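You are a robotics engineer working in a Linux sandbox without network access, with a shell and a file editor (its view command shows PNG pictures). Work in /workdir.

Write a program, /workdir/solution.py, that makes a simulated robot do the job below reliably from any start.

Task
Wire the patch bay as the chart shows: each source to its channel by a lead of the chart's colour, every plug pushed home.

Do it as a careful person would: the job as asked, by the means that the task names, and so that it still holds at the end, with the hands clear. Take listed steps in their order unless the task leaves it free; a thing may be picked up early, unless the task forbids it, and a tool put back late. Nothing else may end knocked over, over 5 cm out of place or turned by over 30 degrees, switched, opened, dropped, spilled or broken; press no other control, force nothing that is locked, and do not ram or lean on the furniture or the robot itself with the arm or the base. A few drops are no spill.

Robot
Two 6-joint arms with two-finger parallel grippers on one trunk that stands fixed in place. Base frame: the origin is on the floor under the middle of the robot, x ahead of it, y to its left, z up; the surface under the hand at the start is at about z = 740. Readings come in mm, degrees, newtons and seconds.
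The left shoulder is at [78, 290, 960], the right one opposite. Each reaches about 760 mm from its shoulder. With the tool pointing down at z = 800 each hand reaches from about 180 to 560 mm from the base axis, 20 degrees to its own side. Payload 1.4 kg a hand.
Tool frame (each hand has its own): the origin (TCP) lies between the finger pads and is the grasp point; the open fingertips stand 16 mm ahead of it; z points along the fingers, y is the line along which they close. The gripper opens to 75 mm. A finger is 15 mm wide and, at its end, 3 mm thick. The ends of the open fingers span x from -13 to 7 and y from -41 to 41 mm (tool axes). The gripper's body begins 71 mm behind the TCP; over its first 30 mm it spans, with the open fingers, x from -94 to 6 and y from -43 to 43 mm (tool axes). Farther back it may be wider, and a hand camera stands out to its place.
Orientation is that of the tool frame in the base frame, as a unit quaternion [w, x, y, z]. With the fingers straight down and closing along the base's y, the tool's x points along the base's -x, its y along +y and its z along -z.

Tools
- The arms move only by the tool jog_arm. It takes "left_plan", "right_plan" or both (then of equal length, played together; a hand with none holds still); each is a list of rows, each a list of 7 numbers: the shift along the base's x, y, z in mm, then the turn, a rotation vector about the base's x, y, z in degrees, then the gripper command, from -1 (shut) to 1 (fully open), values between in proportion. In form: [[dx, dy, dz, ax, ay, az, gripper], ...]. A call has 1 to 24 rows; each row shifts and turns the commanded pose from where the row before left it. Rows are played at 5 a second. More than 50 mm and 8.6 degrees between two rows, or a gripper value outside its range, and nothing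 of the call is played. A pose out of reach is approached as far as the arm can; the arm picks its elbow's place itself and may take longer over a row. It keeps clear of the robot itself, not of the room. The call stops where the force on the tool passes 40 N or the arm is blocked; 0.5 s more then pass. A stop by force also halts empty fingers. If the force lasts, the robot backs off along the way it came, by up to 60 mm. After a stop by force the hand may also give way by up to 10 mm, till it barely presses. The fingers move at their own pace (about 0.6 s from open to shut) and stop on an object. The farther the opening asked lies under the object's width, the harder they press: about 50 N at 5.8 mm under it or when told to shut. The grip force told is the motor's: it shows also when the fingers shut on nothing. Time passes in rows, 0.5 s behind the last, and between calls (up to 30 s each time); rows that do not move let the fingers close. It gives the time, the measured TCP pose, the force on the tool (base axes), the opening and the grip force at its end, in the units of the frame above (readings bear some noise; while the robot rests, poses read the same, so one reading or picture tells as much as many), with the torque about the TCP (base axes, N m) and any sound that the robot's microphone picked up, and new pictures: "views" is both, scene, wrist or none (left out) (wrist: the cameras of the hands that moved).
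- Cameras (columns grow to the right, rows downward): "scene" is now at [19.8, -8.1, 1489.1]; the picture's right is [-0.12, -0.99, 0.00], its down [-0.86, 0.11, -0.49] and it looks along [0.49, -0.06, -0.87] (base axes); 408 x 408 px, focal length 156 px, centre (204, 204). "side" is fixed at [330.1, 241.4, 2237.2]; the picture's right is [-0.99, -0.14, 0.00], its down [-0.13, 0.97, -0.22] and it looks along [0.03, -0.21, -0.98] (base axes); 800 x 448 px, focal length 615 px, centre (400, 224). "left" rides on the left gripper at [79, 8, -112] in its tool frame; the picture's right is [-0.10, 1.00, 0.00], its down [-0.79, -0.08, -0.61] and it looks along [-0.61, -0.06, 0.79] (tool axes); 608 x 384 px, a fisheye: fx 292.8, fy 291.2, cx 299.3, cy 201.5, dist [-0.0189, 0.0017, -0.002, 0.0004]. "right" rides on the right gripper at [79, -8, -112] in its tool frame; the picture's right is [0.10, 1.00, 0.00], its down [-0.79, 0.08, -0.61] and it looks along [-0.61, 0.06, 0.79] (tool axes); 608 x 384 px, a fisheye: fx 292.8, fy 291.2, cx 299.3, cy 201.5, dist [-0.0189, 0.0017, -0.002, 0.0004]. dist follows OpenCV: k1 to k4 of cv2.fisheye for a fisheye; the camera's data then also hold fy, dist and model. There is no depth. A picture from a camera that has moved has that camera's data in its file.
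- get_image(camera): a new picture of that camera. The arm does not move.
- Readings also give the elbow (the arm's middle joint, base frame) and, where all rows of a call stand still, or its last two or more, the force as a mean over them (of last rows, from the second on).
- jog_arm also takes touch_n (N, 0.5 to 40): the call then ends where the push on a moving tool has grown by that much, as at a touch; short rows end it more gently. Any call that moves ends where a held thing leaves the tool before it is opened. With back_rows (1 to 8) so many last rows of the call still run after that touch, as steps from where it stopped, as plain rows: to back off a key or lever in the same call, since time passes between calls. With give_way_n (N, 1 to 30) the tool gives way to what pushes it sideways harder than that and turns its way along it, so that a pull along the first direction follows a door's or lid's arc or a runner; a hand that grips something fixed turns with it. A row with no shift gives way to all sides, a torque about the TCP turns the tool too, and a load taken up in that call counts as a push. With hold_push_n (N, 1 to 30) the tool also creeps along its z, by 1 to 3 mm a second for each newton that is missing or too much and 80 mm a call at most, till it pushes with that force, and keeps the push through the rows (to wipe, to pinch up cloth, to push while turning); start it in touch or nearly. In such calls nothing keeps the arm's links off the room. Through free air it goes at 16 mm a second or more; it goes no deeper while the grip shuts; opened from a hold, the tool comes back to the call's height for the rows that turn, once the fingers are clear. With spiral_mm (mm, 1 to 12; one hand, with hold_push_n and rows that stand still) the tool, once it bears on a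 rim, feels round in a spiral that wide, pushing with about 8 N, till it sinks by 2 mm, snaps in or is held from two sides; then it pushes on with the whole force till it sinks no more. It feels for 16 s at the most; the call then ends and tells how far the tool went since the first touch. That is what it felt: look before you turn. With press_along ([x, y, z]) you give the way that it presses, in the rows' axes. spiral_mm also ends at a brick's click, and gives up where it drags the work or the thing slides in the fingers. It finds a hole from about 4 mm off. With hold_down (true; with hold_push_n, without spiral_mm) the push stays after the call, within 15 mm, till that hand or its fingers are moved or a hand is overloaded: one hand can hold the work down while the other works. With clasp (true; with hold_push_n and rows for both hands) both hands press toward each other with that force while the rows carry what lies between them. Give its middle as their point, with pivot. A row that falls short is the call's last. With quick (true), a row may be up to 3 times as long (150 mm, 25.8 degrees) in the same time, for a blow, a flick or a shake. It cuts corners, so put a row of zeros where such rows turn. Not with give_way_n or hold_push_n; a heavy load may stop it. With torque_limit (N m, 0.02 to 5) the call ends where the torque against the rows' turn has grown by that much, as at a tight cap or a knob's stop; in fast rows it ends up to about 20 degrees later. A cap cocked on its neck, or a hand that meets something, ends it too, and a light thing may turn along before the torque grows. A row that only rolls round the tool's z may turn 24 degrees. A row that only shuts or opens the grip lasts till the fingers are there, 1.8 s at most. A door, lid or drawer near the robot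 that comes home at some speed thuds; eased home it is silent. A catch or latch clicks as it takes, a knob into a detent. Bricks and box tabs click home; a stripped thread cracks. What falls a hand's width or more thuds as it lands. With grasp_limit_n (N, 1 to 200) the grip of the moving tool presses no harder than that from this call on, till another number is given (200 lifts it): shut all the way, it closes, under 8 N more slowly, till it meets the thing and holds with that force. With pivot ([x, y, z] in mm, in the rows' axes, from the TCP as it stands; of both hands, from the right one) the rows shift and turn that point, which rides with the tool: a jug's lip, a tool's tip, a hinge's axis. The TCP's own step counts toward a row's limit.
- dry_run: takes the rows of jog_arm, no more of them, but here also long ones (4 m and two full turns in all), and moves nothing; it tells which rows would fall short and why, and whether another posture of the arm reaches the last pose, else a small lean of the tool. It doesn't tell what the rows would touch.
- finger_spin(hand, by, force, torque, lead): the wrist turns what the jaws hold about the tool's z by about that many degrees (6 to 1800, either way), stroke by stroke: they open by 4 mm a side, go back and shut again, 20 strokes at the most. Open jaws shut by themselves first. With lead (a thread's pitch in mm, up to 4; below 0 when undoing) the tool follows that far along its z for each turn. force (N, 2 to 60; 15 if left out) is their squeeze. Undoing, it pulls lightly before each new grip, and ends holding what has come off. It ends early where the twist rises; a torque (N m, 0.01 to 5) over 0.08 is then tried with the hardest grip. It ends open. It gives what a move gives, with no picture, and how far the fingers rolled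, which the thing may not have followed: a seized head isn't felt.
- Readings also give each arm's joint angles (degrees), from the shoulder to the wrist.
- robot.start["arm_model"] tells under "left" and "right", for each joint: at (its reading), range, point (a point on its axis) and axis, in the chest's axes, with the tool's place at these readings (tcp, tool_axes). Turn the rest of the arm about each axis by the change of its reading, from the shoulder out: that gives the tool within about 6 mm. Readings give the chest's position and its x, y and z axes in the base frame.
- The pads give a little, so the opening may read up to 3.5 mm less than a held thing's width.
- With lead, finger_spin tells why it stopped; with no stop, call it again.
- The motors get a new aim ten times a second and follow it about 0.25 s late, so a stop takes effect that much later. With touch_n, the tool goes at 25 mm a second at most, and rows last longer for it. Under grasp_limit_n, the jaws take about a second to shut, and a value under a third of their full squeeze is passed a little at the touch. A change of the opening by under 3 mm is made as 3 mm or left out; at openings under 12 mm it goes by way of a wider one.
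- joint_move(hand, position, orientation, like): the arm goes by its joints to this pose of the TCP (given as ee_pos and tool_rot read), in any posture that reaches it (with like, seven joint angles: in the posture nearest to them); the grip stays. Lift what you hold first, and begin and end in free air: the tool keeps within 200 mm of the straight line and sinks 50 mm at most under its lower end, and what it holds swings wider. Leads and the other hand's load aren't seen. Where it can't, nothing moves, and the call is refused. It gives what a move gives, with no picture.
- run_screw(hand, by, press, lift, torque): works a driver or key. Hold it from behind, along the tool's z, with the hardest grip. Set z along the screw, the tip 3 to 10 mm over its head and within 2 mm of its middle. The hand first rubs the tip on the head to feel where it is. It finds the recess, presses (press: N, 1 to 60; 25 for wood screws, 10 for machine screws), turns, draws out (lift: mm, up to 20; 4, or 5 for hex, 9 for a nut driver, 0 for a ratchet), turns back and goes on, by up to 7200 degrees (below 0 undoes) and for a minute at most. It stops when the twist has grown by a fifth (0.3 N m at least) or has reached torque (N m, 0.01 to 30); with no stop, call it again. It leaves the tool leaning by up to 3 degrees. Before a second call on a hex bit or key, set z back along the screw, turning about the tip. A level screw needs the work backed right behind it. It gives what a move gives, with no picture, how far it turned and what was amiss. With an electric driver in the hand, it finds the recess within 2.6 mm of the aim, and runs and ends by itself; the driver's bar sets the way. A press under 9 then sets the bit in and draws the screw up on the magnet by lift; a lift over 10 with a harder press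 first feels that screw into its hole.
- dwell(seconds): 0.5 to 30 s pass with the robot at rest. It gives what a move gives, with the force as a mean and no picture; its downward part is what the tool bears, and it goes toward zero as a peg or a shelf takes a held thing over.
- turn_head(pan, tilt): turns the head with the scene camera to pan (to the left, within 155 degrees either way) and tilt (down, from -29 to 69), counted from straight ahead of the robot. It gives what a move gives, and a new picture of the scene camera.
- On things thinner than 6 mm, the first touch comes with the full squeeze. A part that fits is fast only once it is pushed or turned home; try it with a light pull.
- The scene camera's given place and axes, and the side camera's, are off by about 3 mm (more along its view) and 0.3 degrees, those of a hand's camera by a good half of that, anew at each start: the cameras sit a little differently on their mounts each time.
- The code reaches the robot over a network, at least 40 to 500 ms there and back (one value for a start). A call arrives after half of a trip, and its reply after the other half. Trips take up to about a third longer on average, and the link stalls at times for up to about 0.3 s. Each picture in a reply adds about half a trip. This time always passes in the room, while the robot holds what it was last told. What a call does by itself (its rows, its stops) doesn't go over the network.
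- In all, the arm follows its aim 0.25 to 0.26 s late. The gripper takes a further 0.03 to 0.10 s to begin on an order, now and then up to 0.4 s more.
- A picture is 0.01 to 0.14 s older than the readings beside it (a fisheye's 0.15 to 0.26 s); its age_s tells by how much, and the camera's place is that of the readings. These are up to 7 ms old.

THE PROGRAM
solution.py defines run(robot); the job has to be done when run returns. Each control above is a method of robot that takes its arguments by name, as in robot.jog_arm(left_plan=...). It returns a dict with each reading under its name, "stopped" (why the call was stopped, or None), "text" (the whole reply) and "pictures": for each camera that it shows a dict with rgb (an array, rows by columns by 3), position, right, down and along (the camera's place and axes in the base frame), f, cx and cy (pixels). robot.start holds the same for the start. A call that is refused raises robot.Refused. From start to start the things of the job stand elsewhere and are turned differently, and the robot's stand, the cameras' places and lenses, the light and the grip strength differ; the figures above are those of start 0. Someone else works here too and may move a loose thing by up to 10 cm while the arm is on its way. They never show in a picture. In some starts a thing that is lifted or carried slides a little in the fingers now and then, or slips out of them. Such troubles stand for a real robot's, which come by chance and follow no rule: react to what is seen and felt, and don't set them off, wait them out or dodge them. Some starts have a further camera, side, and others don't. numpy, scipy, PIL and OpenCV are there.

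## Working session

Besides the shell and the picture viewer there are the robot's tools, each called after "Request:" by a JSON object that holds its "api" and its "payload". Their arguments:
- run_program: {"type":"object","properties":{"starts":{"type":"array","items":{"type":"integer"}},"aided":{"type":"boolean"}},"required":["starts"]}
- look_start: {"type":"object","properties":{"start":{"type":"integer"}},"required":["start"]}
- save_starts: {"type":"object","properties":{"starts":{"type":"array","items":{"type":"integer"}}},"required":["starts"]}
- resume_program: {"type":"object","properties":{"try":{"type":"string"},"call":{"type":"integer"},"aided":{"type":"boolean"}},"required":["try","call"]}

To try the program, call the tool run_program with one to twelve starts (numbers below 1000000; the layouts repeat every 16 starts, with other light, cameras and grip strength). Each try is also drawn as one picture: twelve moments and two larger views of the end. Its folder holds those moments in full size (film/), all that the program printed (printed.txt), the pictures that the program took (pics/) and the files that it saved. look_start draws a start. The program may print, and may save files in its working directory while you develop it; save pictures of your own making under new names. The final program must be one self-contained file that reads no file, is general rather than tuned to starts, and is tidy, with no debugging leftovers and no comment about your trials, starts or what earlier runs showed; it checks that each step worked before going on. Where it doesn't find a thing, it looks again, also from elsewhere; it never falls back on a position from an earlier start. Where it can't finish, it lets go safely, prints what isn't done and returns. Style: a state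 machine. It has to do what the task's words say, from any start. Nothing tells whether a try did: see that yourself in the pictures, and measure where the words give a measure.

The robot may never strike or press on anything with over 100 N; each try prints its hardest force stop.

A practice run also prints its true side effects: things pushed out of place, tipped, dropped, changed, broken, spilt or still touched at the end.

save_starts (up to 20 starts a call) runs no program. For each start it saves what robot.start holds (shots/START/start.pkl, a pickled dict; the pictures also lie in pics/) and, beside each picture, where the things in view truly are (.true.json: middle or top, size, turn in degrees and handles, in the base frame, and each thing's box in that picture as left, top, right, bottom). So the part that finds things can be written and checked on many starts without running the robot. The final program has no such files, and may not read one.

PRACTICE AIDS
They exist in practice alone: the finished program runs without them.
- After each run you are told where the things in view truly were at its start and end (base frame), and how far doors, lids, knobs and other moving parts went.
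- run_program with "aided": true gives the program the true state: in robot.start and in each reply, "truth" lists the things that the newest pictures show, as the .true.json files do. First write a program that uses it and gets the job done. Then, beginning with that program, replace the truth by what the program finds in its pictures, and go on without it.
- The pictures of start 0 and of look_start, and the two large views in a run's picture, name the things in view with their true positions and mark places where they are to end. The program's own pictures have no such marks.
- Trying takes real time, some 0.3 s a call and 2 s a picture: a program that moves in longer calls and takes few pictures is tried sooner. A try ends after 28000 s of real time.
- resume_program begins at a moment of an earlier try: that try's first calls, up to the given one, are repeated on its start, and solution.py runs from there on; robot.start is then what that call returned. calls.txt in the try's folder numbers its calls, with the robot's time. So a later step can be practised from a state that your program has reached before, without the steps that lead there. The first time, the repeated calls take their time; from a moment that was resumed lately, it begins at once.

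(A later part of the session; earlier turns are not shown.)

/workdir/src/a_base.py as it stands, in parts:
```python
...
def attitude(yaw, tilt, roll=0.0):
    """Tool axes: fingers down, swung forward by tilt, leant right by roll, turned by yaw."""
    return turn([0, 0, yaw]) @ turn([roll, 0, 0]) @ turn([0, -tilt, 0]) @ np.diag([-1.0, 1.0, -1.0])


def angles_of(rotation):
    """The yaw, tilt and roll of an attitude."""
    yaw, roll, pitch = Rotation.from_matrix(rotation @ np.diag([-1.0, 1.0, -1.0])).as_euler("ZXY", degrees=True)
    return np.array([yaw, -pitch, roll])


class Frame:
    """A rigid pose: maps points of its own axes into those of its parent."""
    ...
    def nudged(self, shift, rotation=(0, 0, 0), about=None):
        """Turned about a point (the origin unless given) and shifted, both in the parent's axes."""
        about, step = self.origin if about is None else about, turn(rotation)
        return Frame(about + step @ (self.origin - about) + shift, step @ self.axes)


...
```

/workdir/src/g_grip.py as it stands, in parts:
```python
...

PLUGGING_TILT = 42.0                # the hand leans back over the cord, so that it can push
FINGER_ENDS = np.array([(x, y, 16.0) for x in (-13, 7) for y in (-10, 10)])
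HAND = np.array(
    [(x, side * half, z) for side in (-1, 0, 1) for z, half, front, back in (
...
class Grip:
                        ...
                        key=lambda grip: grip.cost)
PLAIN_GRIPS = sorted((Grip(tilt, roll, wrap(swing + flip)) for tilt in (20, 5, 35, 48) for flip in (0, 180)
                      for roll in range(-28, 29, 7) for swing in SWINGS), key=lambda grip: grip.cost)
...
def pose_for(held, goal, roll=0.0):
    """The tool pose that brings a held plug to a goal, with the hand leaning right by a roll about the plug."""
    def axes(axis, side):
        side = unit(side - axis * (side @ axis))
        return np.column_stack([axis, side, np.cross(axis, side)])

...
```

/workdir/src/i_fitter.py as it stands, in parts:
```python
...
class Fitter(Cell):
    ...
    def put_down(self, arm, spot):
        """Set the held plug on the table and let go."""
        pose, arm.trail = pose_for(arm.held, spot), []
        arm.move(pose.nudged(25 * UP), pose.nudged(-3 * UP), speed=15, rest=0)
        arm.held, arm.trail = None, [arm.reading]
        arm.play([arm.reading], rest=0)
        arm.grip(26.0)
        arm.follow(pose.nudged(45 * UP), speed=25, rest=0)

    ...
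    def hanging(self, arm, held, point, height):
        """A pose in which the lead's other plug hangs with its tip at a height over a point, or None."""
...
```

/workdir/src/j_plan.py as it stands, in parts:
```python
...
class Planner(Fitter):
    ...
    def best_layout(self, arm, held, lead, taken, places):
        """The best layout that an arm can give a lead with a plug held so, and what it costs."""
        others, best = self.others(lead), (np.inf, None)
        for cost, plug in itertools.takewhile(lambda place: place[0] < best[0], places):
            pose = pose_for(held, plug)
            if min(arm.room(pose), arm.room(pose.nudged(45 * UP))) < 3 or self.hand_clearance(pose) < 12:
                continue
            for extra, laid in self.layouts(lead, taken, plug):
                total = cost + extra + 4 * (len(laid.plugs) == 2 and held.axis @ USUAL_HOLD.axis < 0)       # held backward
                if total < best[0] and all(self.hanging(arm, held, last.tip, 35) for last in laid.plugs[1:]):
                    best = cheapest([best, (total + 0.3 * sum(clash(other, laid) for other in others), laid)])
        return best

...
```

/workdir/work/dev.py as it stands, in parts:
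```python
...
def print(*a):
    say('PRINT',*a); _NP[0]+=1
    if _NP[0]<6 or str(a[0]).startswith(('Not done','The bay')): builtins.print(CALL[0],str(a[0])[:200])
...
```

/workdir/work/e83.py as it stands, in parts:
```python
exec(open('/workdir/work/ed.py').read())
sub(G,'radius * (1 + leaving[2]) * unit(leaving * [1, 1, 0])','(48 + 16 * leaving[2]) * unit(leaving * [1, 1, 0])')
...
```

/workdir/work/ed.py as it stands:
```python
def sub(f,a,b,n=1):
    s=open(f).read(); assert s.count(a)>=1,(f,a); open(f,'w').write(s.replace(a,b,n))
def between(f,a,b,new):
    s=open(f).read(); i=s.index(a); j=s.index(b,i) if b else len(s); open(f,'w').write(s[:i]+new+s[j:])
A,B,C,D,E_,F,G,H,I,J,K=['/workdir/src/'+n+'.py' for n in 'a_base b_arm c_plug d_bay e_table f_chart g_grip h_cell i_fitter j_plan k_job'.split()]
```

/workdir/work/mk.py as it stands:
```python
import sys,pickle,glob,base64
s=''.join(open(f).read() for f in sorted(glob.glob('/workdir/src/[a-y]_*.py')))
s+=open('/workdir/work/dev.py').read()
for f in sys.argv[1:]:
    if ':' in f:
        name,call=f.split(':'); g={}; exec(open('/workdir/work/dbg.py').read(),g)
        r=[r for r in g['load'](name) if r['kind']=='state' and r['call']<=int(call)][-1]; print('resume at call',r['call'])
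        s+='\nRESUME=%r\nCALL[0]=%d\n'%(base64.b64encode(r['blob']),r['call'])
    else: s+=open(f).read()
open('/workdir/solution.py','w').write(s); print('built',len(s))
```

```bash
cd /workdir && cat work/dev.py; cat work/sum.py; grep -h "PRINT" runs/027_start*/out.txt | cut -c1-200 | sed 's/^\[[0-9]* [0-9]*s\]//' | sort | uniq -c | sort -rn | head -30
```

```text
# ===== development harness =====
import pickle,time,sys,types,base64,zlib,traceback,builtins
np.set_printoptions(precision=1,suppress=True,linewidth=220)
_F=open('out.txt','w'); LOG=[]; CALL=[0]; NOW=[0.0]; _LF=open('log.pkl','wb')
_T0=time.time(); CAP=[4200,30]
def say(*a): _F.write('[%d %.0fs] '%(CALL[0],NOW[0])+' '.join(map(str,a))+'\n'); _F.flush()
_NP=[0]
def print(*a):
    say('PRINT',*a); _NP[0]+=1
    if _NP[0]<6 or str(a[0]).startswith(('Not done','The bay')): builtins.print(CALL[0],str(a[0])[:200])
_m=types.ModuleType('sol'); sys.modules['sol']=_m
def _pack(v):
    d=dict(v.__dict__); d['rgb']=cv2.imencode('.jpg',v.rgb,[cv2.IMWRITE_JPEG_QUALITY,97,cv2.IMWRITE_JPEG_SAMPLING_FACTOR,cv2.IMWRITE_JPEG_SAMPLING_FACTOR_444])[1].tobytes()
    d['layers']={'clear':cv2.imencode('.png',v.layers['clear'].astype(np.uint8))[1].tobytes()}; return d
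def _unpack(v,d):
    v.__dict__.update(d); v.rgb=cv2.imdecode(np.frombuffer(d['rgb'],np.uint8),1); v.layers={'clear':cv2.imdecode(np.frombuffer(d['layers']['clear'],np.uint8),0).astype(np.float32)}
View.__getstate__=_pack; View.__setstate__=_unpack
Arm.__getstate__=lambda s:{k:v for k,v in s.__dict__.items() if k!='robot'}
for _k,_v in list(globals().items()):
    if isinstance(_v,type) and (_v.__module__==__name__ or _k in('State','Wire','Hold','Move','Stance')): _v.__module__='sol'; setattr(_m,_k,_v)
def record(kind,**k): pickle.dump(dict(k,kind=kind,call=CALL[0],t=NOW[0]),_LF); _LF.flush()
_take=Arm.take; _send=Arm.send; SENDER=[None]
def send(s,*a): SENDER[0]=s; return _send(s,*a)
Arm.send=send
def take(s,reply):
    aim=s.aim; _take(s,reply)
    if s is not SENDER[0]: return
    CALL[0]+=1; NOW[0]=reply['t']
    who=[f.name for f in traceback.extract_stack()[:-1] if f.name not in ('play','run','<module>','take','wrapped','send','_run_code','_run_module_as_main')][-4:]
    F=reply.get(s.hand+'_mean force',reply[s.hand+'_wrist_force'])
    extra=[l for l in reply['text'].split('\n') if l.split(':')[0] not in reply or 'sound' in l or 'reach' in l]
    pic=s.hand in reply['pictures']
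    say(' ',s.hand[0],'/'.join(who),s.pose.origin,angles_of(s.pose.axes),'lag',aim-s.reading,'F',F,'w',s.width,'PIC'*pic,reply['stopped'] or '',extra or '')
    record('call',hand=s.hand,who=who,aim=aim,reading=s.reading,pose=s.pose,F=F,width=s.width,view=s.view if pic else None,mount=s.mount,truth=reply.get('truth'))
Arm.take=take
def snapshot(obj): record('state',blob=zlib.compress(pickle.dumps(obj)))

def _wrap(cls,name,f):
    old=getattr(cls,name)
    def wrapped(self,*a,**k):
        r=old(self,*a,**k); f(self,r,*a); return r
    setattr(cls,name,wrapped)
def hs(p):
    q=p.moved(PLUGGING_GRIPS[0].tool); return '%s pitch %.1f yaw %.1f q %.2f'%(q.centre,np.degrees(np.arcsin(q.axis[2])),q.yaw,p.quality)
def ls(l): return l.colour[0]+('' if l.jack is None else '@%d'%l.jack)+'/'.join('(%d,%d,%d)'%(*p.centre[:2],p.yaw) for p in l.plugs)
_wrap(Fitter,'tip_place',lambda s,r,arm,j:say('TIP',j,r,'held',hs(arm.held),'dir',100*(s.seen_bay.axes.T@arm.pose.axes@arm.held.axis)[1:],'bay',s.seen_bay([0,0,50]),'%.1f'%yaw_of(s.seen_bay.axes[:,0])))
_wrap(Fitter,'pick',lambda s,r,arm,p,g,*a:say('PICKED',p.colour,p.centre,round(p.yaw),(g.tilt,g.roll,g.swing),'w',arm.width,hs(arm.held),'bite %.1f'%bite(arm.held)))
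_wrap(Fitter,'depth_seen',lambda s,r,v,j,c:say('DEPTH',j,r))
_wrap(Cell,'note',lambda s,r,v:say('LEADS',' '.join(map(ls,s.leads))))

def jn(j): return 'UL'[j//9]+str(j%9+1)
def bp(s,p): return '(%d,%d,%d)'%(*s.bay.inverse(p.centre)[:2],wrap(p.yaw-yaw_of(s.bay.axes[:,0])))
def _state(name):
    old=getattr(Job,name)
    def wrapped(s):
        if name in('plan_state','unplug_state','enter_state','check_state','inspect_state','recover_state','search_state'): snapshot(s)
        if name=='plan_state' and (NOW[0]>CAP[0] or s.setbacks>CAP[1]): say('CAPPED'); return State.FINISH
        t=time.process_time(); say('STATE',name); r=old(s)
        if name=='plan_state' and r is State.PICK:
            m=s.current; h=m.hold
            say('MOVE',jn(m.stance.jack)+m.stance.arm.hand[0]+'%+d'%m.stance.roll,h.arm.hand,m.lead.colour,'SHIFT'*s.shifting,'from',bp(s,h.plug),'grip',(h.grip.tilt,h.grip.roll,h.grip.swing),'cost %.1f'%h.cost,'land '+bp(s,m.landing) if m.landing else '','cpu %.1f'%(time.process_time()-t))
        if name=='read_chart_state': say('CHART',s.chart,s.bay.origin,yaw_of(s.bay.axes[:,0]))
        return r
    setattr(Job,name,wrapped)
for _n in [n for n in dir(Job) if n.endswith('_state')]: _state(_n)
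_wrap(Job,'find_mate_state',lambda s,r:say('MATE',jn(s.lone_jack),r.name,[bp(s,l.plugs[0]) for l in s.leads if l.jack==s.lone_jack]))
_fh=Fitter.fit_held
def _fit_held(arm):
    r=_fh(arm)
    if traceback.extract_stack()[-2].name=='pick': say('BOTTOM',hs(r),'slid %.1f'%((r.centre-arm.gripped.centre)@arm.gripped.axis))
    return r
Fitter.fit_held=staticmethod(_fit_held)
def run(robot):
    try:
        if 'RESUME' in globals():
            job=pickle.loads(zlib.decompress(base64.b64decode(RESUME)))
            for a in job.arms: a.robot=robot
        else: job=Job(robot)
        job.run(); say('END bay',job.bay.origin,job.seen_bay.origin,'setbacks',job.setbacks,'real',time.time()-_T0,'cpu',time.process_time(),time.ctime(_T0)); snapshot(job)
    except Exception: say('CRASH',traceback.format_exc()[-1500:]); builtins.print('CRASH')
_bl=Planner.best_layout; LAID=[None]
def best_layout(s,*a):
    r=_bl(s,*a); LAID[0]=r[1]; return r
Planner.best_layout=best_layout
def _laid(s,r):
    laid=LAID[0]; seen=[p for l in s.leads if l.colour==laid.colour for p in l.plugs]; g=s.current.hold.grip
    say('LAID',s.arm.hand[0],(g.tilt,g.roll,int(g.swing)),'bend %d'%wrap(laid.plugs[-1].yaw-laid.plugs[0].yaw-180),*[bp(s,p)+'>'+(bp(s,min(seen,key=p.gap)) if seen else '()') for p in laid.plugs])
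_wrap(Job,'shift_state',_laid)
import sys,re,glob
# compact story of runs: sum.py 020 [start...]
for d in sorted(glob.glob('/workdir/runs/%s_*'%sys.argv[1]),key=lambda d:int(d.split('start')[-1])):
    if len(sys.argv)>2 and d.split('start')[-1] not in sys.argv[2:]: continue
    out=[]; st=None; tips=[]; insp=False
    try: L=open(d+'/out.txt').read().split('\n')
    except Exception: print(d,'no log'); continue
    def flush():
        global tips
        if tips: out.append(('e%d'%len(tips)) if st=='enter_state' else 's'+'/'.join(tips))
        tips=[]
    for l in L:
        m=re.match(r'\[(\d+) (\d+)s\] (\S+) ?(.*)',l)
        if not m: continue
        c,t,k,r=m.groups()
        if k=='STATE':
            flush(); st=r
            if r=='inspect_state': out.append('\n  INSPECT')
            if r=='unplug_state': out.append('UNPLUG')
            if r=='search_state' and len(out)>1: out.append('SEARCH')
        elif k=='MOVE':
            w=r.split(); g=re.search(r'grip \((.*?)\)',r)[1].replace(' ','').replace('42.0,','').replace('.0','')
            land=re.search(r'land (\S+)',r)
            out.append('%s[%s] %s%s %s%s%s'%('\n  ' if land else '',c,w[0],' SHIFT'+w[1][0] if 'SHIFT' in r else '',re.search(r'from (\S+)',r)[1],'' if g=='0,0' else 'g'+g,'>'+land[1] if land else ''))
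        elif k=='PICKED':
            w=re.search(r'\[([^\]]*)\] pitch (\S+).*bite (\S+)',r); x=float(w[1].split()[0])
            if abs(x)>5 or abs(float(w[2]))>6 or float(w[3])<4.5: out.append('held(x%.0f p%s b%s)'%(x,w[2],w[3]))
        elif k=='BOTTOM':
            x=float(r.split()[-1]); q=float(r.split()[-3])
            if abs(x)>5.5 or q<0.5: out.append('bot(%.0f q%.1f)'%(x,q))
        elif k=='TIP': tips.append('%.0f'%float(r.split('[')[1].split()[0]))
        elif k=='DEPTH':
            if st!='inspect_state': out.append('D'+('-' if 'None' in r else '%.0f'%float(r.split()[1])))
            elif 'None' not in r and float(r.split()[1])<28: out.append('%s:%.0f'%(r.split()[0],float(r.split()[1])))
        elif k=='MATE': out.append('mate'+(''.join(re.findall(r'\(.*?\)',r)) or 'NONE'))
        elif k=='PRINT': flush(); out.append('!!%s:%s!!'%(c,r[:110] if r.startswith(('Not','The')) else r[:70]))
        elif k in('CRASH','CAPPED'): out.append(k)
        elif k=='END': out.append('END t=%s real=%s'%(t,re.search(r'real (\d+)',r)[1]))
    print('==',d.split('/')[-1],' '.join(out))
     12  PRINT Not done: source 1 lacks its red plug; channel 2 lacks its red plug; source 2 lacks its red plug; channel 4 lacks its red plug; source 3 lacks its red plug; channel 1 lacks its red pl
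      2  PRINT SHIFT: the left arm can't lift the lead there
      1  PRINT SHIFT: the right arm: stopped in row 6 (right hand): the force on the tool passed its limit at 40 N (the readings are from after the stop); the commanded pose is now the measured one
      1  PRINT PICK: the yellow plug isn't where it was
      1  PRINT PICK: the blue plug isn't where it was
```

```bash
cd /workdir && python3 - <<'E'
exec(open('work/ed.py').read())
sub(J,"all(self.hanging(arm, held, last.tip, 35) for last","all(self.hanging(arm, held, last.tip, 25) for last")
sub(I,'''        """Set the held plug on the table and let go."""
        pose, arm.trail = pose_for(arm.held, spot), []
''','''        """Set the held plug on the table, leaning back no further than the gripper's body allows, and let go."""
        pose, arm.trail = pose_for(arm.held, spot), []
        pose = pose.nudged(0, max(angles_of(pose.axes)[1] - MOST_TILT, 0) * pose.axes[:, 1], spot.centre)
''')
sub(G,'''so that it can push
''','''so that it can push
MOST_TILT = 48.0                    # further back, the gripper's body meets the table
''')
sub(G,"for tilt in (20, 5, 35, 48)","for tilt in (20, 5, 35, MOST_TILT)")
E
python3 work/mk.py && cd /tmp && timeout 100 python3 - <<'E'
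import glob
exec(''.join(open(f).read() for f in sorted(glob.glob('/workdir/src/[a-y]_*.py'))))
p=Frame([0,0,0],attitude(30,59)); q=p.nudged(0, max(angles_of(p.axes)[1] - MOST_TILT, 0) * p.axes[:, 1], np.array([1.,2,3])); print(angles_of(q.axes),q.origin)
E
```

```text
built 128643
[3.00000000e+01 4.80000000e+01 1.27222187e-14] [-0.46604537 -0.26907142  0.41117288]
```

Request:
{"api": "run_program", "payload": {"starts": [640,641,642,643,646,647,649,650,651,652,653,654]}}

```text
start 640: the program ran to its end; ended at 2234 s after 760 calls; force stops 1, the hardest at 40 N; side effects: none; picture: runs/028_start640/film.png
truly, at the start (base frame, mm): red patch lead middle [504.0, 341.0, 743.0]; red patch plug middle [540.0, 240.0, 747.0], turned 129.0 degrees; red patch plug middle [501.0, 234.0, 747.0], turned 144.0 degrees; red patch lead middle [337.0, -376.0, 743.0]; red patch plug middle [332.0, -269.0, 747.0], turned 132.0 degrees; red patch plug middle [293.0, -278.0, 747.0], turned 159.0 degrees; red patch lead middle [636.0, -511.0, 743.0]; red patch plug middle [659.0, -406.0, 747.0], turned 117.0 degrees; red patch plug middle [619.0, -405.0, 747.0], turned 144.0 degrees; blue patch lead middle [338.0, 303.0, 743.0]; blue patch plug middle [335.0, 196.0, 747.0], turned 0.0 degrees; blue patch plug middle [296.0, 205.0, 747.0], turned 110.0 degrees; blue patch lead middle [541.0, -472.0, 743.0]; blue patch plug middle [562.0, -367.0, 747.0], turned 15.0 degrees; blue patch plug middle [522.0, -366.0, 747.0], turned 108.0 degrees; blue patch lead middle [392.0, -82.0, 743.0]
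truly, at the end (base frame, mm): red patch lead middle [381.0, 64.0, 778.0]; red patch plug middle [483.0, 88.0, 810.0], turned 89.0 degrees; red patch plug middle [483.0, 44.0, 774.0], turned 91.0 degrees; red patch lead middle [382.0, -6.0, 780.0]; red patch plug middle [485.0, -44.0, 774.0], turned 91.0 degrees; red patch plug middle [483.0, 44.0, 810.0], turned -86.0 degrees; red patch lead middle [386.0, 40.0, 777.0]; red patch plug middle [482.0, 88.0, 774.0], turned 91.0 degrees; red patch plug middle [484.0, 0.0, 810.0], turned 86.0 degrees; blue patch lead middle [388.0, -46.0, 788.0]; blue patch plug middle [486.0, -88.0, 810.0], turned 92.0 degrees; blue patch plug middle [484.0, 0.0, 774.0], turned -89.0 degrees; blue patch lead middle [395.0, -171.0, 780.0]; blue patch plug middle [487.0, -132.0, 810.0], turned 90.0 degrees; blue patch plug middle [489.0, -220.0, 774.0], turned 90.0 degrees; blue patch lead middle [389.0, -79.0, 768.0]
256 SEAT: the right arm: stopped in row 7 (right hand): the force on the tool passed its limit at 40 N (the readings are from after the stop); the commanded pose is now the measured one
308 SEAT: the right arm: stopped in row 11 (right hand): the arm was blocked; the commanded pose is now the measured one
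468 PICK: the fingers didn't close on the plug alone
508 PICK: the yellow plug isn't where it was
601 PICK: the fingers didn't close on the plug alone
760 The bay is wired as the chart shows.

start 641: the program ran to its end; ended at 2146 s after 777 calls; force stops 0; side effects: none; picture: runs/028_start641/film.png
truly, at the start (base frame, mm): red patch lead middle [426.0, 184.0, 743.0]; red patch plug middle [405.0, 87.0, 747.0], turned 150.0 degrees; red patch plug middle [366.0, 94.0, 747.0], turned -6.0 degrees; red patch lead middle [319.0, -396.0, 743.0]; red patch plug middle [284.0, -295.0, 747.0], turned 157.0 degrees; red patch plug middle [249.0, -315.0, 747.0], turned 135.0 degrees; red patch lead middle [571.0, -467.0, 743.0]; red patch plug middle [617.0, -370.0, 747.0], turned 112.0 degrees; red patch plug middle [578.0, -360.0, 747.0], turned 90.0 degrees; blue patch lead middle [303.0, 188.0, 743.0]; blue patch plug middle [282.0, 83.0, 747.0], turned -10.0 degrees; blue patch plug middle [245.0, 98.0, 747.0], turned 100.0 degrees; blue patch lead middle [503.0, -485.0, 743.0]; blue patch plug middle [499.0, -378.0, 747.0], turned 35.0 degrees; blue patch plug middle [460.0, -387.0, 747.0], turned 90.0 degrees; blue patch lead middle [395.0, -260.0, 743.0]
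truly, at the end (base frame, mm): red patch lead middle [355.0, 16.0, 770.0]; red patch plug middle [452.0, 44.0, 810.0], turned 91.0 degrees; red patch plug middle [450.0, -44.0, 774.0], turned 89.0 degrees; red patch lead middle [353.0, 69.0, 770.0]; red patch plug middle [452.0, 44.0, 774.0], turned -91.0 degrees; red patch plug middle [453.0, 88.0, 810.0], turned -92.0 degrees; red patch lead middle [353.0, 39.0, 771.0]; red patch plug middle [452.0, 0.0, 810.0], turned 84.0 degrees; red patch plug middle [453.0, 88.0, 774.0], turned -91.0 degrees; blue patch lead middle [357.0, -50.0, 777.0]; blue patch plug middle [450.0, -88.0, 810.0], turned 90.0 degrees; blue patch plug middle [451.0, 0.0, 774.0], turned -92.0 degrees; blue patch lead middle [349.0, -86.0, 776.0]; blue patch plug middle [449.0, -132.0, 774.0], turned -91.0 degrees; blue patch plug middle [451.0, -44.0, 810.0], turned -90.0 degrees; blue patch lead middle [352.0, -172.0, 766.0]
180 SEAT: the right arm: stopped in row 17 (right hand): the arm was blocked; the commanded pose is now the measured one
351 PICK: the blue plug sits badly in the fingers
777 The bay is wired as the chart shows.

start 642: the program ran to its end; ended at 2014 s after 777 calls; force stops 1, the hardest at 40 N; side effects: none; picture: runs/028_start642/film.png
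truly, at the start (base frame, mm): red patch lead middle [484.0, 257.0, 746.0]; red patch plug middle [518.0, 157.0, 747.0], turned -157.0 degrees; red patch plug middle [483.0, 156.0, 748.0], turned -163.0 degrees; red patch lead middle [344.0, -415.0, 743.0]; red patch plug middle [333.0, -308.0, 747.0], turned 178.0 degrees; red patch plug middle [295.0, -323.0, 747.0], turned 30.0 degrees; red patch lead middle [675.0, -512.0, 743.0]; red patch plug middle [644.0, -409.0, 747.0], turned 147.0 degrees; red patch plug middle [608.0, -428.0, 747.0], turned 173.0 degrees; blue patch lead middle [327.0, 243.0, 743.0]; blue patch plug middle [340.0, 137.0, 747.0], turned 94.0 degrees; blue patch plug middle [300.0, 140.0, 747.0], turned 142.0 degrees; blue patch lead middle [513.0, -564.0, 743.0]; blue patch plug middle [535.0, -459.0, 747.0], turned 14.0 degrees; blue patch plug middle [495.0, -459.0, 747.0], turned 108.0 degrees; blue patch lead middle [310.0, -149.0, 743.0]
truly, at the end (base frame, mm): red patch lead middle [403.0, 35.0, 783.0]; red patch plug middle [505.0, 44.0, 810.0], turned 84.0 degrees; red patch plug middle [501.0, 0.0, 774.0], turned -95.0 degrees; red patch lead middle [397.0, -29.0, 775.0]; red patch plug middle [492.0, -88.0, 774.0], turned -96.0 degrees; red patch plug middle [501.0, 0.0, 810.0], turned -93.0 degrees; red patch lead middle [399.0, 6.0, 779.0]; red patch plug middle [505.0, 43.0, 774.0], turned 85.0 degrees; red patch plug middle [496.0, -44.0, 810.0], turned 86.0 degrees; blue patch lead middle [391.0, -79.0, 776.0]; blue patch plug middle [496.0, -44.0, 774.0], turned 85.0 degrees; blue patch plug middle [488.0, -132.0, 810.0], turned 87.0 degrees; blue patch lead middle [385.0, -207.0, 785.0]; blue patch plug middle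 [484.0, -176.0, 810.0], turned 84.0 degrees; blue patch plug middle [475.0, -263.0, 774.0], turned -95.0 degrees; blue patch lead middle [388.0, -119.0, 776.0]
236 PICK: the fingers didn't close on the plug alone
328 PICK: the fingers didn't close on the plug alone
483 PICK: the red plug sits badly in the fingers
492 SHIFT: the right arm: stopped in row 23 (right hand): the held thing left the tool; the commanded pose is now the measured one
590 SEAT: the left arm: stopped in row 13 (left hand): the force on the tool passed its limit at 40 N (the readings are from after the stop); the commanded pose is now the measured one
777 The bay is wired as the chart shows.

start 643: the program ran to its end; ended at 2205 s after 764 calls; force stops 2, the hardest at 40 N; side effects: none; picture: runs/028_start643/film.png
truly, at the start (base frame, mm): red patch lead middle [514.0, 350.0, 743.0]; red patch plug middle [540.0, 247.0, 747.0], turned 50.0 degrees; red patch plug middle [500.0, 244.0, 747.0], turned 168.0 degrees; red patch lead middle [329.0, -291.0, 743.0]; red patch plug middle [369.0, -191.0, 747.0], turned 108.0 degrees; red patch plug middle [330.0, -184.0, 747.0], turned 135.0 degrees; red patch lead middle [625.0, -451.0, 743.0]; red patch plug middle [667.0, -352.0, 747.0], turned 106.0 degrees; red patch plug middle [628.0, -344.0, 747.0], turned 133.0 degrees; blue patch lead middle [385.0, 324.0, 743.0]; blue patch plug middle [382.0, 218.0, 747.0], turned -7.0 degrees; blue patch plug middle [343.0, 224.0, 747.0], turned 155.0 degrees; blue patch lead middle [542.0, -421.0, 743.0]; blue patch plug middle [553.0, -315.0, 747.0], turned 20.0 degrees; blue patch plug middle [514.0, -318.0, 747.0], turned 113.0 degrees; blue patch lead middle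 [334.0, -35.0, 743.0]
truly, at the end (base frame, mm): red patch lead middle [386.0, 108.0, 778.0]; red patch plug middle [487.0, 135.0, 810.0], turned 94.0 degrees; red patch plug middle [487.0, 90.0, 774.0], turned 93.0 degrees; red patch lead middle [399.0, 81.0, 771.0]; red patch plug middle [487.0, 134.0, 774.0], turned 93.0 degrees; red patch plug middle [491.0, 47.0, 810.0], turned -85.0 degrees; red patch lead middle [397.0, 47.0, 780.0]; red patch plug middle [489.0, 90.0, 810.0], turned -71.0 degrees; red patch plug middle [494.0, 3.0, 774.0], turned 91.0 degrees; blue patch lead middle [395.0, -41.0, 776.0]; blue patch plug middle [494.0, 3.0, 810.0], turned 104.0 degrees; blue patch plug middle [498.0, -85.0, 774.0], turned -87.0 degrees; blue patch lead middle [406.0, -128.0, 778.0]; blue patch plug middle [498.0, -85.0, 810.0], turned 92.0 degrees; blue patch plug middle [502.0, -173.0, 774.0], turned -84.0 degrees; blue patch lead middle [394.0, -6.0, 774.0]
215 SEAT: the right arm: stopped in row 5 (right hand): the force on the tool passed its limit at 40 N (the readings are from after the stop); the commanded pose is now the measured one
236 SHOVE: the fingers slid off the plug in source 2
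478 SEAT: the right arm: stopped in row 7 (right hand): the force on the tool passed its limit at 40 N (the readings are from after the stop); the commanded pose is now the measured one
497 SHOVE: the right arm: stopped in row 6 (right hand): the held thing left the tool; the commanded pose is now the measured one
675 SEAT: the right arm: stopped in row 11 (right hand): the arm was blocked; the commanded pose is now the measured one
764 The bay is wired as the chart shows.

start 646: the program ran to its end; ended at 2408 s after 805 calls; force stops 1, the hardest at 40 N; side effects: none; picture: runs/028_start646/film.png
truly, at the start (base frame, mm): red patch lead middle [575.0, 193.0, 743.0]; red patch plug middle [595.0, 88.0, 747.0], turned 130.0 degrees; red patch plug middle [555.0, 88.0, 747.0], turned 128.0 degrees; red patch lead middle [440.0, -463.0, 743.0]; red patch plug middle [433.0, -354.0, 747.0], turned 34.0 degrees; red patch plug middle [395.0, -368.0, 747.0], turned -175.0 degrees; red patch lead middle [634.0, -577.0, 745.0]; red patch plug middle [704.0, -496.0, 747.0], turned 148.0 degrees; red patch plug middle [684.0, -486.0, 747.0], turned 142.0 degrees; blue patch lead middle [380.0, 142.0, 743.0]; blue patch plug middle [412.0, 40.0, 747.0], turned 18.0 degrees; blue patch plug middle [372.0, 35.0, 747.0], turned 128.0 degrees; blue patch lead middle [579.0, -607.0, 745.0]; blue patch plug middle [593.0, -505.0, 747.0], turned 5.0 degrees; blue patch plug middle [559.0, -499.0, 747.0], turned 1.0 degrees; blue patch lead middle [457.0, -175.0, 743.0]
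truly, at the end (base frame, mm): red patch lead middle [400.0, -77.0, 777.0]; red patch plug middle [494.0, -32.0, 810.0], turned -77.0 degrees; red patch plug middle [505.0, -74.0, 774.0], turned 105.0 degrees; red patch lead middle [423.0, -134.0, 777.0]; red patch plug middle [505.0, -74.0, 810.0], turned -64.0 degrees; red patch plug middle [527.0, -159.0, 774.0], turned -75.0 degrees; red patch lead middle [411.0, -101.0, 778.0]; red patch plug middle [494.0, -32.0, 774.0], turned 105.0 degrees; red patch plug middle [516.0, -117.0, 810.0], turned 102.0 degrees; blue patch lead middle [448.0, -225.0, 778.0]; blue patch plug middle [550.0, -244.0, 774.0], turned 104.0 degrees; blue patch plug middle [527.0, -159.0, 810.0], turned 107.0 degrees; blue patch lead middle [468.0, -310.0, 783.0]; blue patch plug middle [550.0, -245.0, 810.0], turned -50.0 degrees; blue patch plug middle [572.0, -329.0, 774.0], turned -75.0 degrees; blue patch lead middle [435.0, -190.0, 767.0]
81 SEAT: the right arm: stopped in row 17 (right hand): the arm was blocked; the commanded pose is now the measured one
192 SEAT: the right arm: stopped in row 7 (right hand): the force on the tool passed its limit at 40 N (the readings are from after the stop); the commanded pose is now the measured one
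224 SEAT: the right arm: stopped in row 17 (right hand): the arm was blocked; the commanded pose is now the measured one
321 PICK: the yellow plug sits badly in the fingers
525 PICK: the red plug isn't where it was
805 The bay is wired as the chart shows.

start 647: the program ran to its end; ended at 2746 s after 1031 calls; force stops 3, the hardest at 40 N; side effects: none; picture: runs/028_start647/film.png
truly, at the start (base frame, mm): red patch lead middle [544.0, 390.0, 744.0]; red patch plug middle [551.0, 282.0, 747.0], turned 53.0 degrees; red patch plug middle [518.0, 291.0, 747.0], turned -122.0 degrees; red patch lead middle [339.0, -335.0, 743.0]; red patch plug middle [374.0, -233.0, 747.0], turned 111.0 degrees; red patch plug middle [334.0, -228.0, 747.0], turned 137.0 degrees; red patch lead middle [672.0, -411.0, 743.0]; red patch plug middle [639.0, -309.0, 747.0], turned 148.0 degrees; red patch plug middle [604.0, -328.0, 747.0], turned 174.0 degrees; blue patch lead middle [269.0, 282.0, 743.0]; blue patch plug middle [333.0, 196.0, 747.0], turned -156.0 degrees; blue patch plug middle [297.0, 178.0, 747.0], turned -156.0 degrees; blue patch lead middle [535.0, -460.0, 743.0]; blue patch plug middle [554.0, -354.0, 747.0], turned 16.0 degrees; blue patch plug middle [514.0, -355.0, 747.0], turned 109.0 degrees; blue patch lead middle [347.0, -54.0, 743.0]
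truly, at the end (base frame, mm): red patch lead middle [408.0, 90.0, 786.0]; red patch plug middle [496.0, 141.0, 774.0], turned 81.0 degrees; red patch plug middle [484.0, 54.0, 810.0], turned -96.0 degrees; red patch lead middle [389.0, 73.0, 787.0]; red patch plug middle [490.0, 97.0, 810.0], turned -79.0 degrees; red patch plug middle [478.0, 10.0, 774.0], turned -97.0 degrees; red patch lead middle [393.0, 134.0, 774.0]; red patch plug middle [490.0, 97.0, 774.0], turned -98.0 degrees; red patch plug middle [496.0, 141.0, 810.0], turned -97.0 degrees; blue patch lead middle [358.0, -103.0, 781.0]; blue patch plug middle [466.0, -77.0, 810.0], turned -101.0 degrees; blue patch plug middle [453.0, -164.0, 774.0], turned -98.0 degrees; blue patch lead middle [378.0, -19.0, 784.0]; blue patch plug middle [478.0, 10.0, 810.0], turned 80.0 degrees; blue patch plug middle [466.0, -77.0, 774.0], turned 81.0 degrees; blue patch lead middle [382.0, 10.0, 766.0]
132 PICK: the left arm: stopped in row 5 (left hand): the force on the tool passed its limit at 40 N (the readings are from after the stop); the commanded pose is now the measured one
311 PICK: the left arm: stopped in row 3 (left hand): the force on the tool passed its limit at 40 N (the readings are from after the stop); the commanded pose is now the measured one
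444 SEAT: the right arm: stopped in row 8 (right hand): the force on the tool passed its limit at 40 N (the readings are from after the stop); the commanded pose is now the measured one
497 SEAT: the right arm: stopped in row 10 (right hand): the arm was blocked; the commanded pose is now the measured one
506 PICK: the yellow plug isn't where it was
1031 The bay is wired as the chart shows.

start 649: the program ran to its end; ended at 2079 s after 787 calls; force stops 0; side effects: none; picture: runs/028_start649/film.png
truly, at the start (base frame, mm): red patch lead middle [531.0, 194.0, 743.0]; red patch plug middle [549.0, 89.0, 747.0], turned 118.0 degrees; red patch plug middle [509.0, 90.0, 747.0], turned 135.0 degrees; red patch lead middle [335.0, -464.0, 743.0]; red patch plug middle [332.0, -357.0, 747.0], turned 136.0 degrees; red patch plug middle [293.0, -365.0, 747.0], turned 144.0 degrees; red patch lead middle [641.0, -578.0, 743.0]; red patch plug middle [663.0, -473.0, 747.0], turned 118.0 degrees; red patch plug middle [623.0, -473.0, 747.0], turned 144.0 degrees; blue patch lead middle [417.0, 72.0, 743.0]; blue patch plug middle [412.0, -35.0, 747.0], turned -2.0 degrees; blue patch plug middle [373.0, -25.0, 747.0], turned 108.0 degrees; blue patch lead middle [527.0, -617.0, 743.0]; blue patch plug middle [564.0, -517.0, 747.0], turned 6.0 degrees; blue patch plug middle [524.0, -510.0, 747.0], turned 99.0 degrees; blue patch lead middle [375.0, -305.0, 743.0]
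truly, at the end (base frame, mm): red patch lead middle [382.0, -54.0, 777.0]; red patch plug middle [479.0, -19.0, 810.0], turned 99.0 degrees; red patch plug middle [485.0, -62.0, 774.0], turned 97.0 degrees; red patch lead middle [390.0, -118.0, 777.0]; red patch plug middle [496.0, -150.0, 774.0], turned -83.0 degrees; red patch plug middle [485.0, -63.0, 810.0], turned -80.0 degrees; red patch lead middle [384.0, -78.0, 780.0]; red patch plug middle [479.0, -19.0, 774.0], turned 98.0 degrees; red patch plug middle [491.0, -106.0, 810.0], turned 106.0 degrees; blue patch lead middle [404.0, -169.0, 776.0]; blue patch plug middle [502.0, -193.0, 810.0], turned 104.0 degrees; blue patch plug middle [491.0, -106.0, 774.0], turned -85.0 degrees; blue patch lead middle [420.0, -287.0, 779.0]; blue patch plug middle [507.0, -237.0, 810.0], turned 97.0 degrees; blue patch plug middle [518.0, -324.0, 774.0], turned 94.0 degrees; blue patch lead middle [401.0, -202.0, 775.0]
253 SEAT: the right arm: the arm would meet the other arm
728 PICK: the yellow plug sits badly in the fingers
787 The bay is wired as the chart shows.

start 650: the program ran to its end; ended at 2596 s after 881 calls; force stops 1, the hardest at 41 N; side effects: wp yellow lead b on the floor; wp yellow lead a is still touched; picture: runs/028_start650/film.png
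truly, at the start (base frame, mm): red patch lead middle [524.0, 401.0, 747.0]; red patch plug middle [567.0, 307.0, 747.0], turned -151.0 degrees; red patch plug middle [528.0, 299.0, 748.0], turned -163.0 degrees; red patch lead middle [445.0, -248.0, 743.0]; red patch plug middle [452.0, -141.0, 747.0], turned 126.0 degrees; red patch plug middle [413.0, -146.0, 747.0], turned 132.0 degrees; red patch lead middle [663.0, -417.0, 743.0]; red patch plug middle [677.0, -310.0, 747.0], turned 23.0 degrees; red patch plug middle [645.0, -313.0, 747.0], turned 7.0 degrees; blue patch lead middle [379.0, 346.0, 745.0]; blue patch plug middle [384.0, 240.0, 747.0], turned 174.0 degrees; blue patch plug middle [353.0, 242.0, 747.0], turned 175.0 degrees; blue patch lead middle [575.0, -373.0, 743.0]; blue patch plug middle [595.0, -268.0, 747.0], turned 12.0 degrees; blue patch plug middle [555.0, -268.0, 747.0], turned 110.0 degrees; blue patch lead middle [399.0, -20.0, 743.0]
truly, at the end (base frame, mm): red patch lead middle [398.0, 112.0, 776.0]; red patch plug middle [502.0, 87.0, 810.0], turned -82.0 degrees; red patch plug middle [490.0, 174.0, 774.0], turned -81.0 degrees; red patch lead middle [408.0, 75.0, 776.0]; red patch plug middle [496.0, 131.0, 810.0], turned 97.0 degrees; red patch plug middle [507.0, 43.0, 774.0], turned 98.0 degrees; red patch lead middle [392.0, 142.0, 778.0]; red patch plug middle [490.0, 175.0, 810.0], turned 98.0 degrees; red patch plug middle [496.0, 131.0, 774.0], turned 98.0 degrees; blue patch lead middle [412.0, 31.0, 785.0]; blue patch plug middle [513.0, 0.0, 810.0], turned 99.0 degrees; blue patch plug middle [502.0, 87.0, 774.0], turned -82.0 degrees; blue patch lead middle [430.0, -98.0, 783.0]; blue patch plug middle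 [519.0, -44.0, 810.0], turned 97.0 degrees; blue patch plug middle [530.0, -131.0, 774.0], turned -82.0 degrees; blue patch lead middle [420.0, 4.0, 765.0]
122 SEAT: the right arm: stopped in row 7 (right hand): the force on the tool passed its limit at 41 N (the readings are from after the stop); the commanded pose is now the measured one
237 PICK: the blue plug isn't where it was
447 PICK: the yellow plug sits badly in the fingers
492 SEAT: the right arm: stopped in row 10 (right hand): the arm was blocked; the commanded pose is now the measured one
540 SEAT: the right arm: stopped in row 17 (right hand): the arm was blocked; the commanded pose is now the measured one
881 Not done: source 8 lacks its yellow plug; channel 9 lacks its yellow plug

start 651: the program ran to its end; ended at 2414 s after 927 calls; force stops 2, the hardest at 40 N; side effects: none; picture: runs/028_start651/film.png
truly, at the start (base frame, mm): red patch lead middle [541.0, 205.0, 743.0]; red patch plug middle [551.0, 99.0, 747.0], turned 115.0 degrees; red patch plug middle [511.0, 102.0, 747.0], turned 131.0 degrees; red patch lead middle [293.0, -464.0, 743.0]; red patch plug middle [354.0, -376.0, 747.0], turned 95.0 degrees; red patch plug middle [317.0, -360.0, 747.0], turned 121.0 degrees; red patch lead middle [681.0, -596.0, 743.0]; red patch plug middle [686.0, -489.0, 747.0], turned 127.0 degrees; red patch plug middle [647.0, -494.0, 747.0], turned 154.0 degrees; blue patch lead middle [382.0, 93.0, 747.0]; blue patch plug middle [384.0, -15.0, 747.0], turned 169.0 degrees; blue patch plug middle [345.0, -8.0, 747.0], turned 169.0 degrees; blue patch lead middle [549.0, -599.0, 743.0]; blue patch plug middle [566.0, -493.0, 747.0], turned 17.0 degrees; blue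 patch plug middle [526.0, -494.0, 747.0], turned 111.0 degrees; blue patch lead middle [395.0, -231.0, 743.0]
truly, at the end (base frame, mm): red patch lead middle [373.0, -37.0, 777.0]; red patch plug middle [475.0, -18.0, 810.0], turned 90.0 degrees; red patch plug middle [474.0, -62.0, 774.0], turned 89.0 degrees; red patch lead middle [371.0, -103.0, 776.0]; red patch plug middle [472.0, -150.0, 774.0], turned -91.0 degrees; red patch plug middle [474.0, -62.0, 810.0], turned -88.0 degrees; red patch lead middle [372.0, -60.0, 781.0]; red patch plug middle [475.0, -18.0, 774.0], turned 89.0 degrees; red patch plug middle [473.0, -106.0, 810.0], turned 89.0 degrees; blue patch lead middle [370.0, -189.0, 776.0]; blue patch plug middle [472.0, -150.0, 810.0], turned -93.0 degrees; blue patch plug middle [469.0, -238.0, 774.0], turned 89.0 degrees; blue patch lead middle [371.0, -152.0, 775.0]; blue patch plug middle [470.0, -194.0, 810.0], turned 84.0 degrees; blue patch plug middle [473.0, -106.0, 774.0], turned -91.0 degrees; blue patch lead middle [368.0, -277.0, 772.0]
183 SEAT: the left arm: stopped in row 7 (left hand): the force on the tool passed its limit at 40 N (the readings are from after the stop); the commanded pose is now the measured one
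286 SEAT: the right arm: stopped in row 8 (right hand): the force on the tool passed its limit at 40 N (the readings are from after the stop); the commanded pose is now the measured one
336 PICK: the blue plug sits badly in the fingers
386 SEAT: the right arm: stopped in row 4 (right hand): the held thing left the tool; the commanded pose is now the measured one
539 PICK: the fingers didn't close on the plug alone
927 The bay is wired as the chart shows.

start 652: the program ran to its end; ended at 2277 s after 824 calls; force stops 2, the hardest at 40 N; side effects: none; picture: runs/028_start652/film.png
truly, at the start (base frame, mm): red patch lead middle [510.0, 365.0, 743.0]; red patch plug middle [539.0, 262.0, 747.0], turned 124.0 degrees; red patch plug middle [499.0, 259.0, 747.0], turned 141.0 degrees; red patch lead middle [392.0, -408.0, 743.0]; red patch plug middle [388.0, -301.0, 747.0], turned 150.0 degrees; red patch plug middle [349.0, -310.0, 747.0], turned 162.0 degrees; red patch lead middle [610.0, -446.0, 743.0]; red patch plug middle [623.0, -339.0, 747.0], turned 123.0 degrees; red patch plug middle [583.0, -342.0, 747.0], turned 149.0 degrees; blue patch lead middle [339.0, 335.0, 743.0]; blue patch plug middle [369.0, 232.0, 747.0], turned 18.0 degrees; blue patch plug middle [329.0, 228.0, 747.0], turned 127.0 degrees; blue patch lead middle [515.0, -431.0, 743.0]; blue patch plug middle [541.0, -327.0, 747.0], turned 13.0 degrees; blue patch plug middle [501.0, -325.0, 747.0], turned 106.0 degrees; blue patch lead middle [366.0, -78.0, 743.0]
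truly, at the end (base frame, mm): red patch lead middle [394.0, 143.0, 774.0]; red patch plug middle [497.0, 146.0, 810.0], turned 79.0 degrees; red patch plug middle [489.0, 103.0, 774.0], turned 79.0 degrees; red patch lead middle [394.0, 114.0, 779.0]; red patch plug middle [481.0, 60.0, 810.0], turned 80.0 degrees; red patch plug middle [497.0, 146.0, 774.0], turned -102.0 degrees; red patch lead middle [381.0, 80.0, 781.0]; red patch plug middle [489.0, 103.0, 810.0], turned 80.0 degrees; red patch plug middle [472.0, 16.0, 774.0], turned 79.0 degrees; blue patch lead middle [366.0, -8.0, 773.0]; blue patch plug middle [472.0, 16.0, 810.0], turned 81.0 degrees; blue patch plug middle [456.0, -70.0, 774.0], turned 79.0 degrees; blue patch lead middle [372.0, 30.0, 776.0]; blue patch plug middle [464.0, -27.0, 810.0], turned -88.0 degrees; blue patch plug middle [481.0, 59.0, 774.0], turned -100.0 degrees; blue patch lead middle [350.0, -91.0, 775.0]
262 SEAT: the left arm: stopped in row 5 (left hand): the force on the tool passed its limit at 40 N (the readings are from after the stop); the commanded pose is now the measured one
333 PICK: the fingers didn't close on the plug alone
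337 RECOVER: the left arm: the arm can't take that pose from this posture
547 SEAT: the left arm: stopped in row 13 (left hand): the force on the tool passed its limit at 40 N (the readings are from after the stop); the commanded pose is now the measured one
566 SHOVE: the left arm: stopped in row 7 (left hand): the held thing left the tool; the commanded pose is now the measured one
824 The bay is wired as the chart shows.

start 653: the program ran to its end; ended at 2712 s after 924 calls; force stops 2, the hardest at 40 N; side effects: none; picture: runs/028_start653/film.png
truly, at the start (base frame, mm): red patch lead middle [540.0, 349.0, 743.0]; red patch plug middle [544.0, 242.0, 747.0], turned 111.0 degrees; red patch plug middle [504.0, 249.0, 747.0], turned 127.0 degrees; red patch lead middle [375.0, -298.0, 743.0]; red patch plug middle [372.0, -191.0, 747.0], turned 93.0 degrees; red patch plug middle [333.0, -199.0, 747.0], turned -171.0 degrees; red patch lead middle [666.0, -450.0, 743.0]; red patch plug middle [694.0, -347.0, 747.0], turned 115.0 degrees; red patch plug middle [654.0, -344.0, 747.0], turned 141.0 degrees; blue patch lead middle [315.0, 366.0, 744.0]; blue patch plug middle [333.0, 261.0, 747.0], turned -85.0 degrees; blue patch plug middle [293.0, 262.0, 747.0], turned 146.0 degrees; blue patch lead middle [560.0, -457.0, 743.0]; blue patch plug middle [569.0, -350.0, 747.0], turned 21.0 degrees; blue patch plug middle [529.0, -355.0, 747.0], turned 115.0 degrees; blue patch lead middle [308.0, -139.0, 743.0]
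truly, at the end (base frame, mm): red patch lead middle [372.0, 97.0, 766.0]; red patch plug middle [451.0, 55.0, 810.0], turned 90.0 degrees; red patch plug middle [457.0, 143.0, 774.0], turned -98.0 degrees; red patch lead middle [322.0, 42.0, 752.0]; red patch plug middle [448.0, 11.0, 774.0], turned 86.0 degrees; red patch plug middle [363.0, 158.0, 747.0], turned -38.0 degrees; red patch lead middle [371.0, 101.0, 780.0]; red patch plug middle [454.0, 99.0, 774.0], turned 87.0 degrees; red patch plug middle [457.0, 143.0, 810.0], turned -90.0 degrees; blue patch lead middle [359.0, 4.0, 780.0]; blue patch plug middle [451.0, 55.0, 774.0], turned 89.0 degrees; blue patch plug middle [445.0, -32.0, 810.0], turned -94.0 degrees; blue patch lead middle [344.0, -112.0, 786.0]; blue patch plug middle [442.0, -77.0, 810.0], turned 85.0 degrees; blue patch plug middle [436.0, -164.0, 774.0], turned -95.0 degrees; blue patch lead middle [349.0, -19.0, 766.0]
194 PICK: the red plug isn't where it was
201 PICK: the red plug isn't where it was
208 PICK: the red plug isn't where it was
215 PICK: the red plug isn't where it was
223 PICK: the red plug isn't where it was
924 Not done: source 2 lacks its red plug

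start 654: the program ran to its end; ended at 2400 s after 833 calls; force stops 4, the hardest at 44 N; side effects: none; picture: runs/028_start654/film.png
truly, at the start (base frame, mm): red patch lead middle [521.0, 255.0, 743.0]; red patch plug middle [537.0, 150.0, 747.0], turned 117.0 degrees; red patch plug middle [497.0, 151.0, 747.0], turned 134.0 degrees; red patch lead middle [356.0, -462.0, 743.0]; red patch plug middle [358.0, -355.0, 747.0], turned 133.0 degrees; red patch plug middle [319.0, -362.0, 747.0], turned 141.0 degrees; red patch lead middle [670.0, -539.0, 743.0]; red patch plug middle [654.0, -433.0, 747.0], turned 138.0 degrees; red patch plug middle [617.0, -446.0, 747.0], turned 165.0 degrees; blue patch lead middle [281.0, 154.0, 743.0]; blue patch plug middle [342.0, 66.0, 747.0], turned 36.0 degrees; blue patch plug middle [306.0, 50.0, 747.0], turned 172.0 degrees; blue patch lead middle [508.0, -577.0, 745.0]; blue patch plug middle [555.0, -487.0, 747.0], turned 160.0 degrees; blue patch plug middle [526.0, -468.0, 747.0], turned -15.0 degrees; blue patch lead middle [400.0, -312.0, 743.0]
truly, at the end (base frame, mm): red patch lead middle [383.0, 16.0, 777.0]; red patch plug middle [484.0, 40.0, 810.0], turned 90.0 degrees; red patch plug middle [485.0, -4.0, 774.0], turned 91.0 degrees; red patch lead middle [385.0, -51.0, 777.0]; red patch plug middle [487.0, -92.0, 774.0], turned -89.0 degrees; red patch plug middle [485.0, -4.0, 810.0], turned -87.0 degrees; red patch lead middle [383.0, -10.0, 778.0]; red patch plug middle [484.0, 40.0, 774.0], turned 92.0 degrees; red patch plug middle [486.0, -48.0, 810.0], turned 93.0 degrees; blue patch lead middle [388.0, -137.0, 772.0]; blue patch plug middle [487.0, -92.0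, 810.0], turned 93.0 degrees; blue patch plug middle [489.0, -180.0, 774.0], turned 92.0 degrees; blue patch lead middle [387.0, -99.0, 774.0]; blue patch plug middle [488.0, -136.0, 810.0], turned 89.0 degrees; blue patch plug middle [486.0, -48.0, 774.0], turned -88.0 degrees; blue patch lead middle [390.0, -225.0, 773.0]
219 SEAT: the left arm: stopped in row 8 (left hand): the force on the tool passed its limit at 40 N (the readings are from after the stop); the commanded pose is now the measured one
239 SHOVE: the left arm: stopped in row 7 (left hand): the force on the tool passed its limit at 42 N (the readings are from after the stop); the commanded pose is now the measured one
464 SEAT: the right arm: stopped in row 13 (right hand): the force on the tool passed its limit at 40 N (the readings are from after the stop); the commanded pose is now the measured one
511 PICK: the yellow plug isn't where it was
593 SHOVE: the left arm: stopped in row 15 (right hand): the held thing left the tool; the commanded pose is now the measured one
833 The bay is wired as the chart shows.
```

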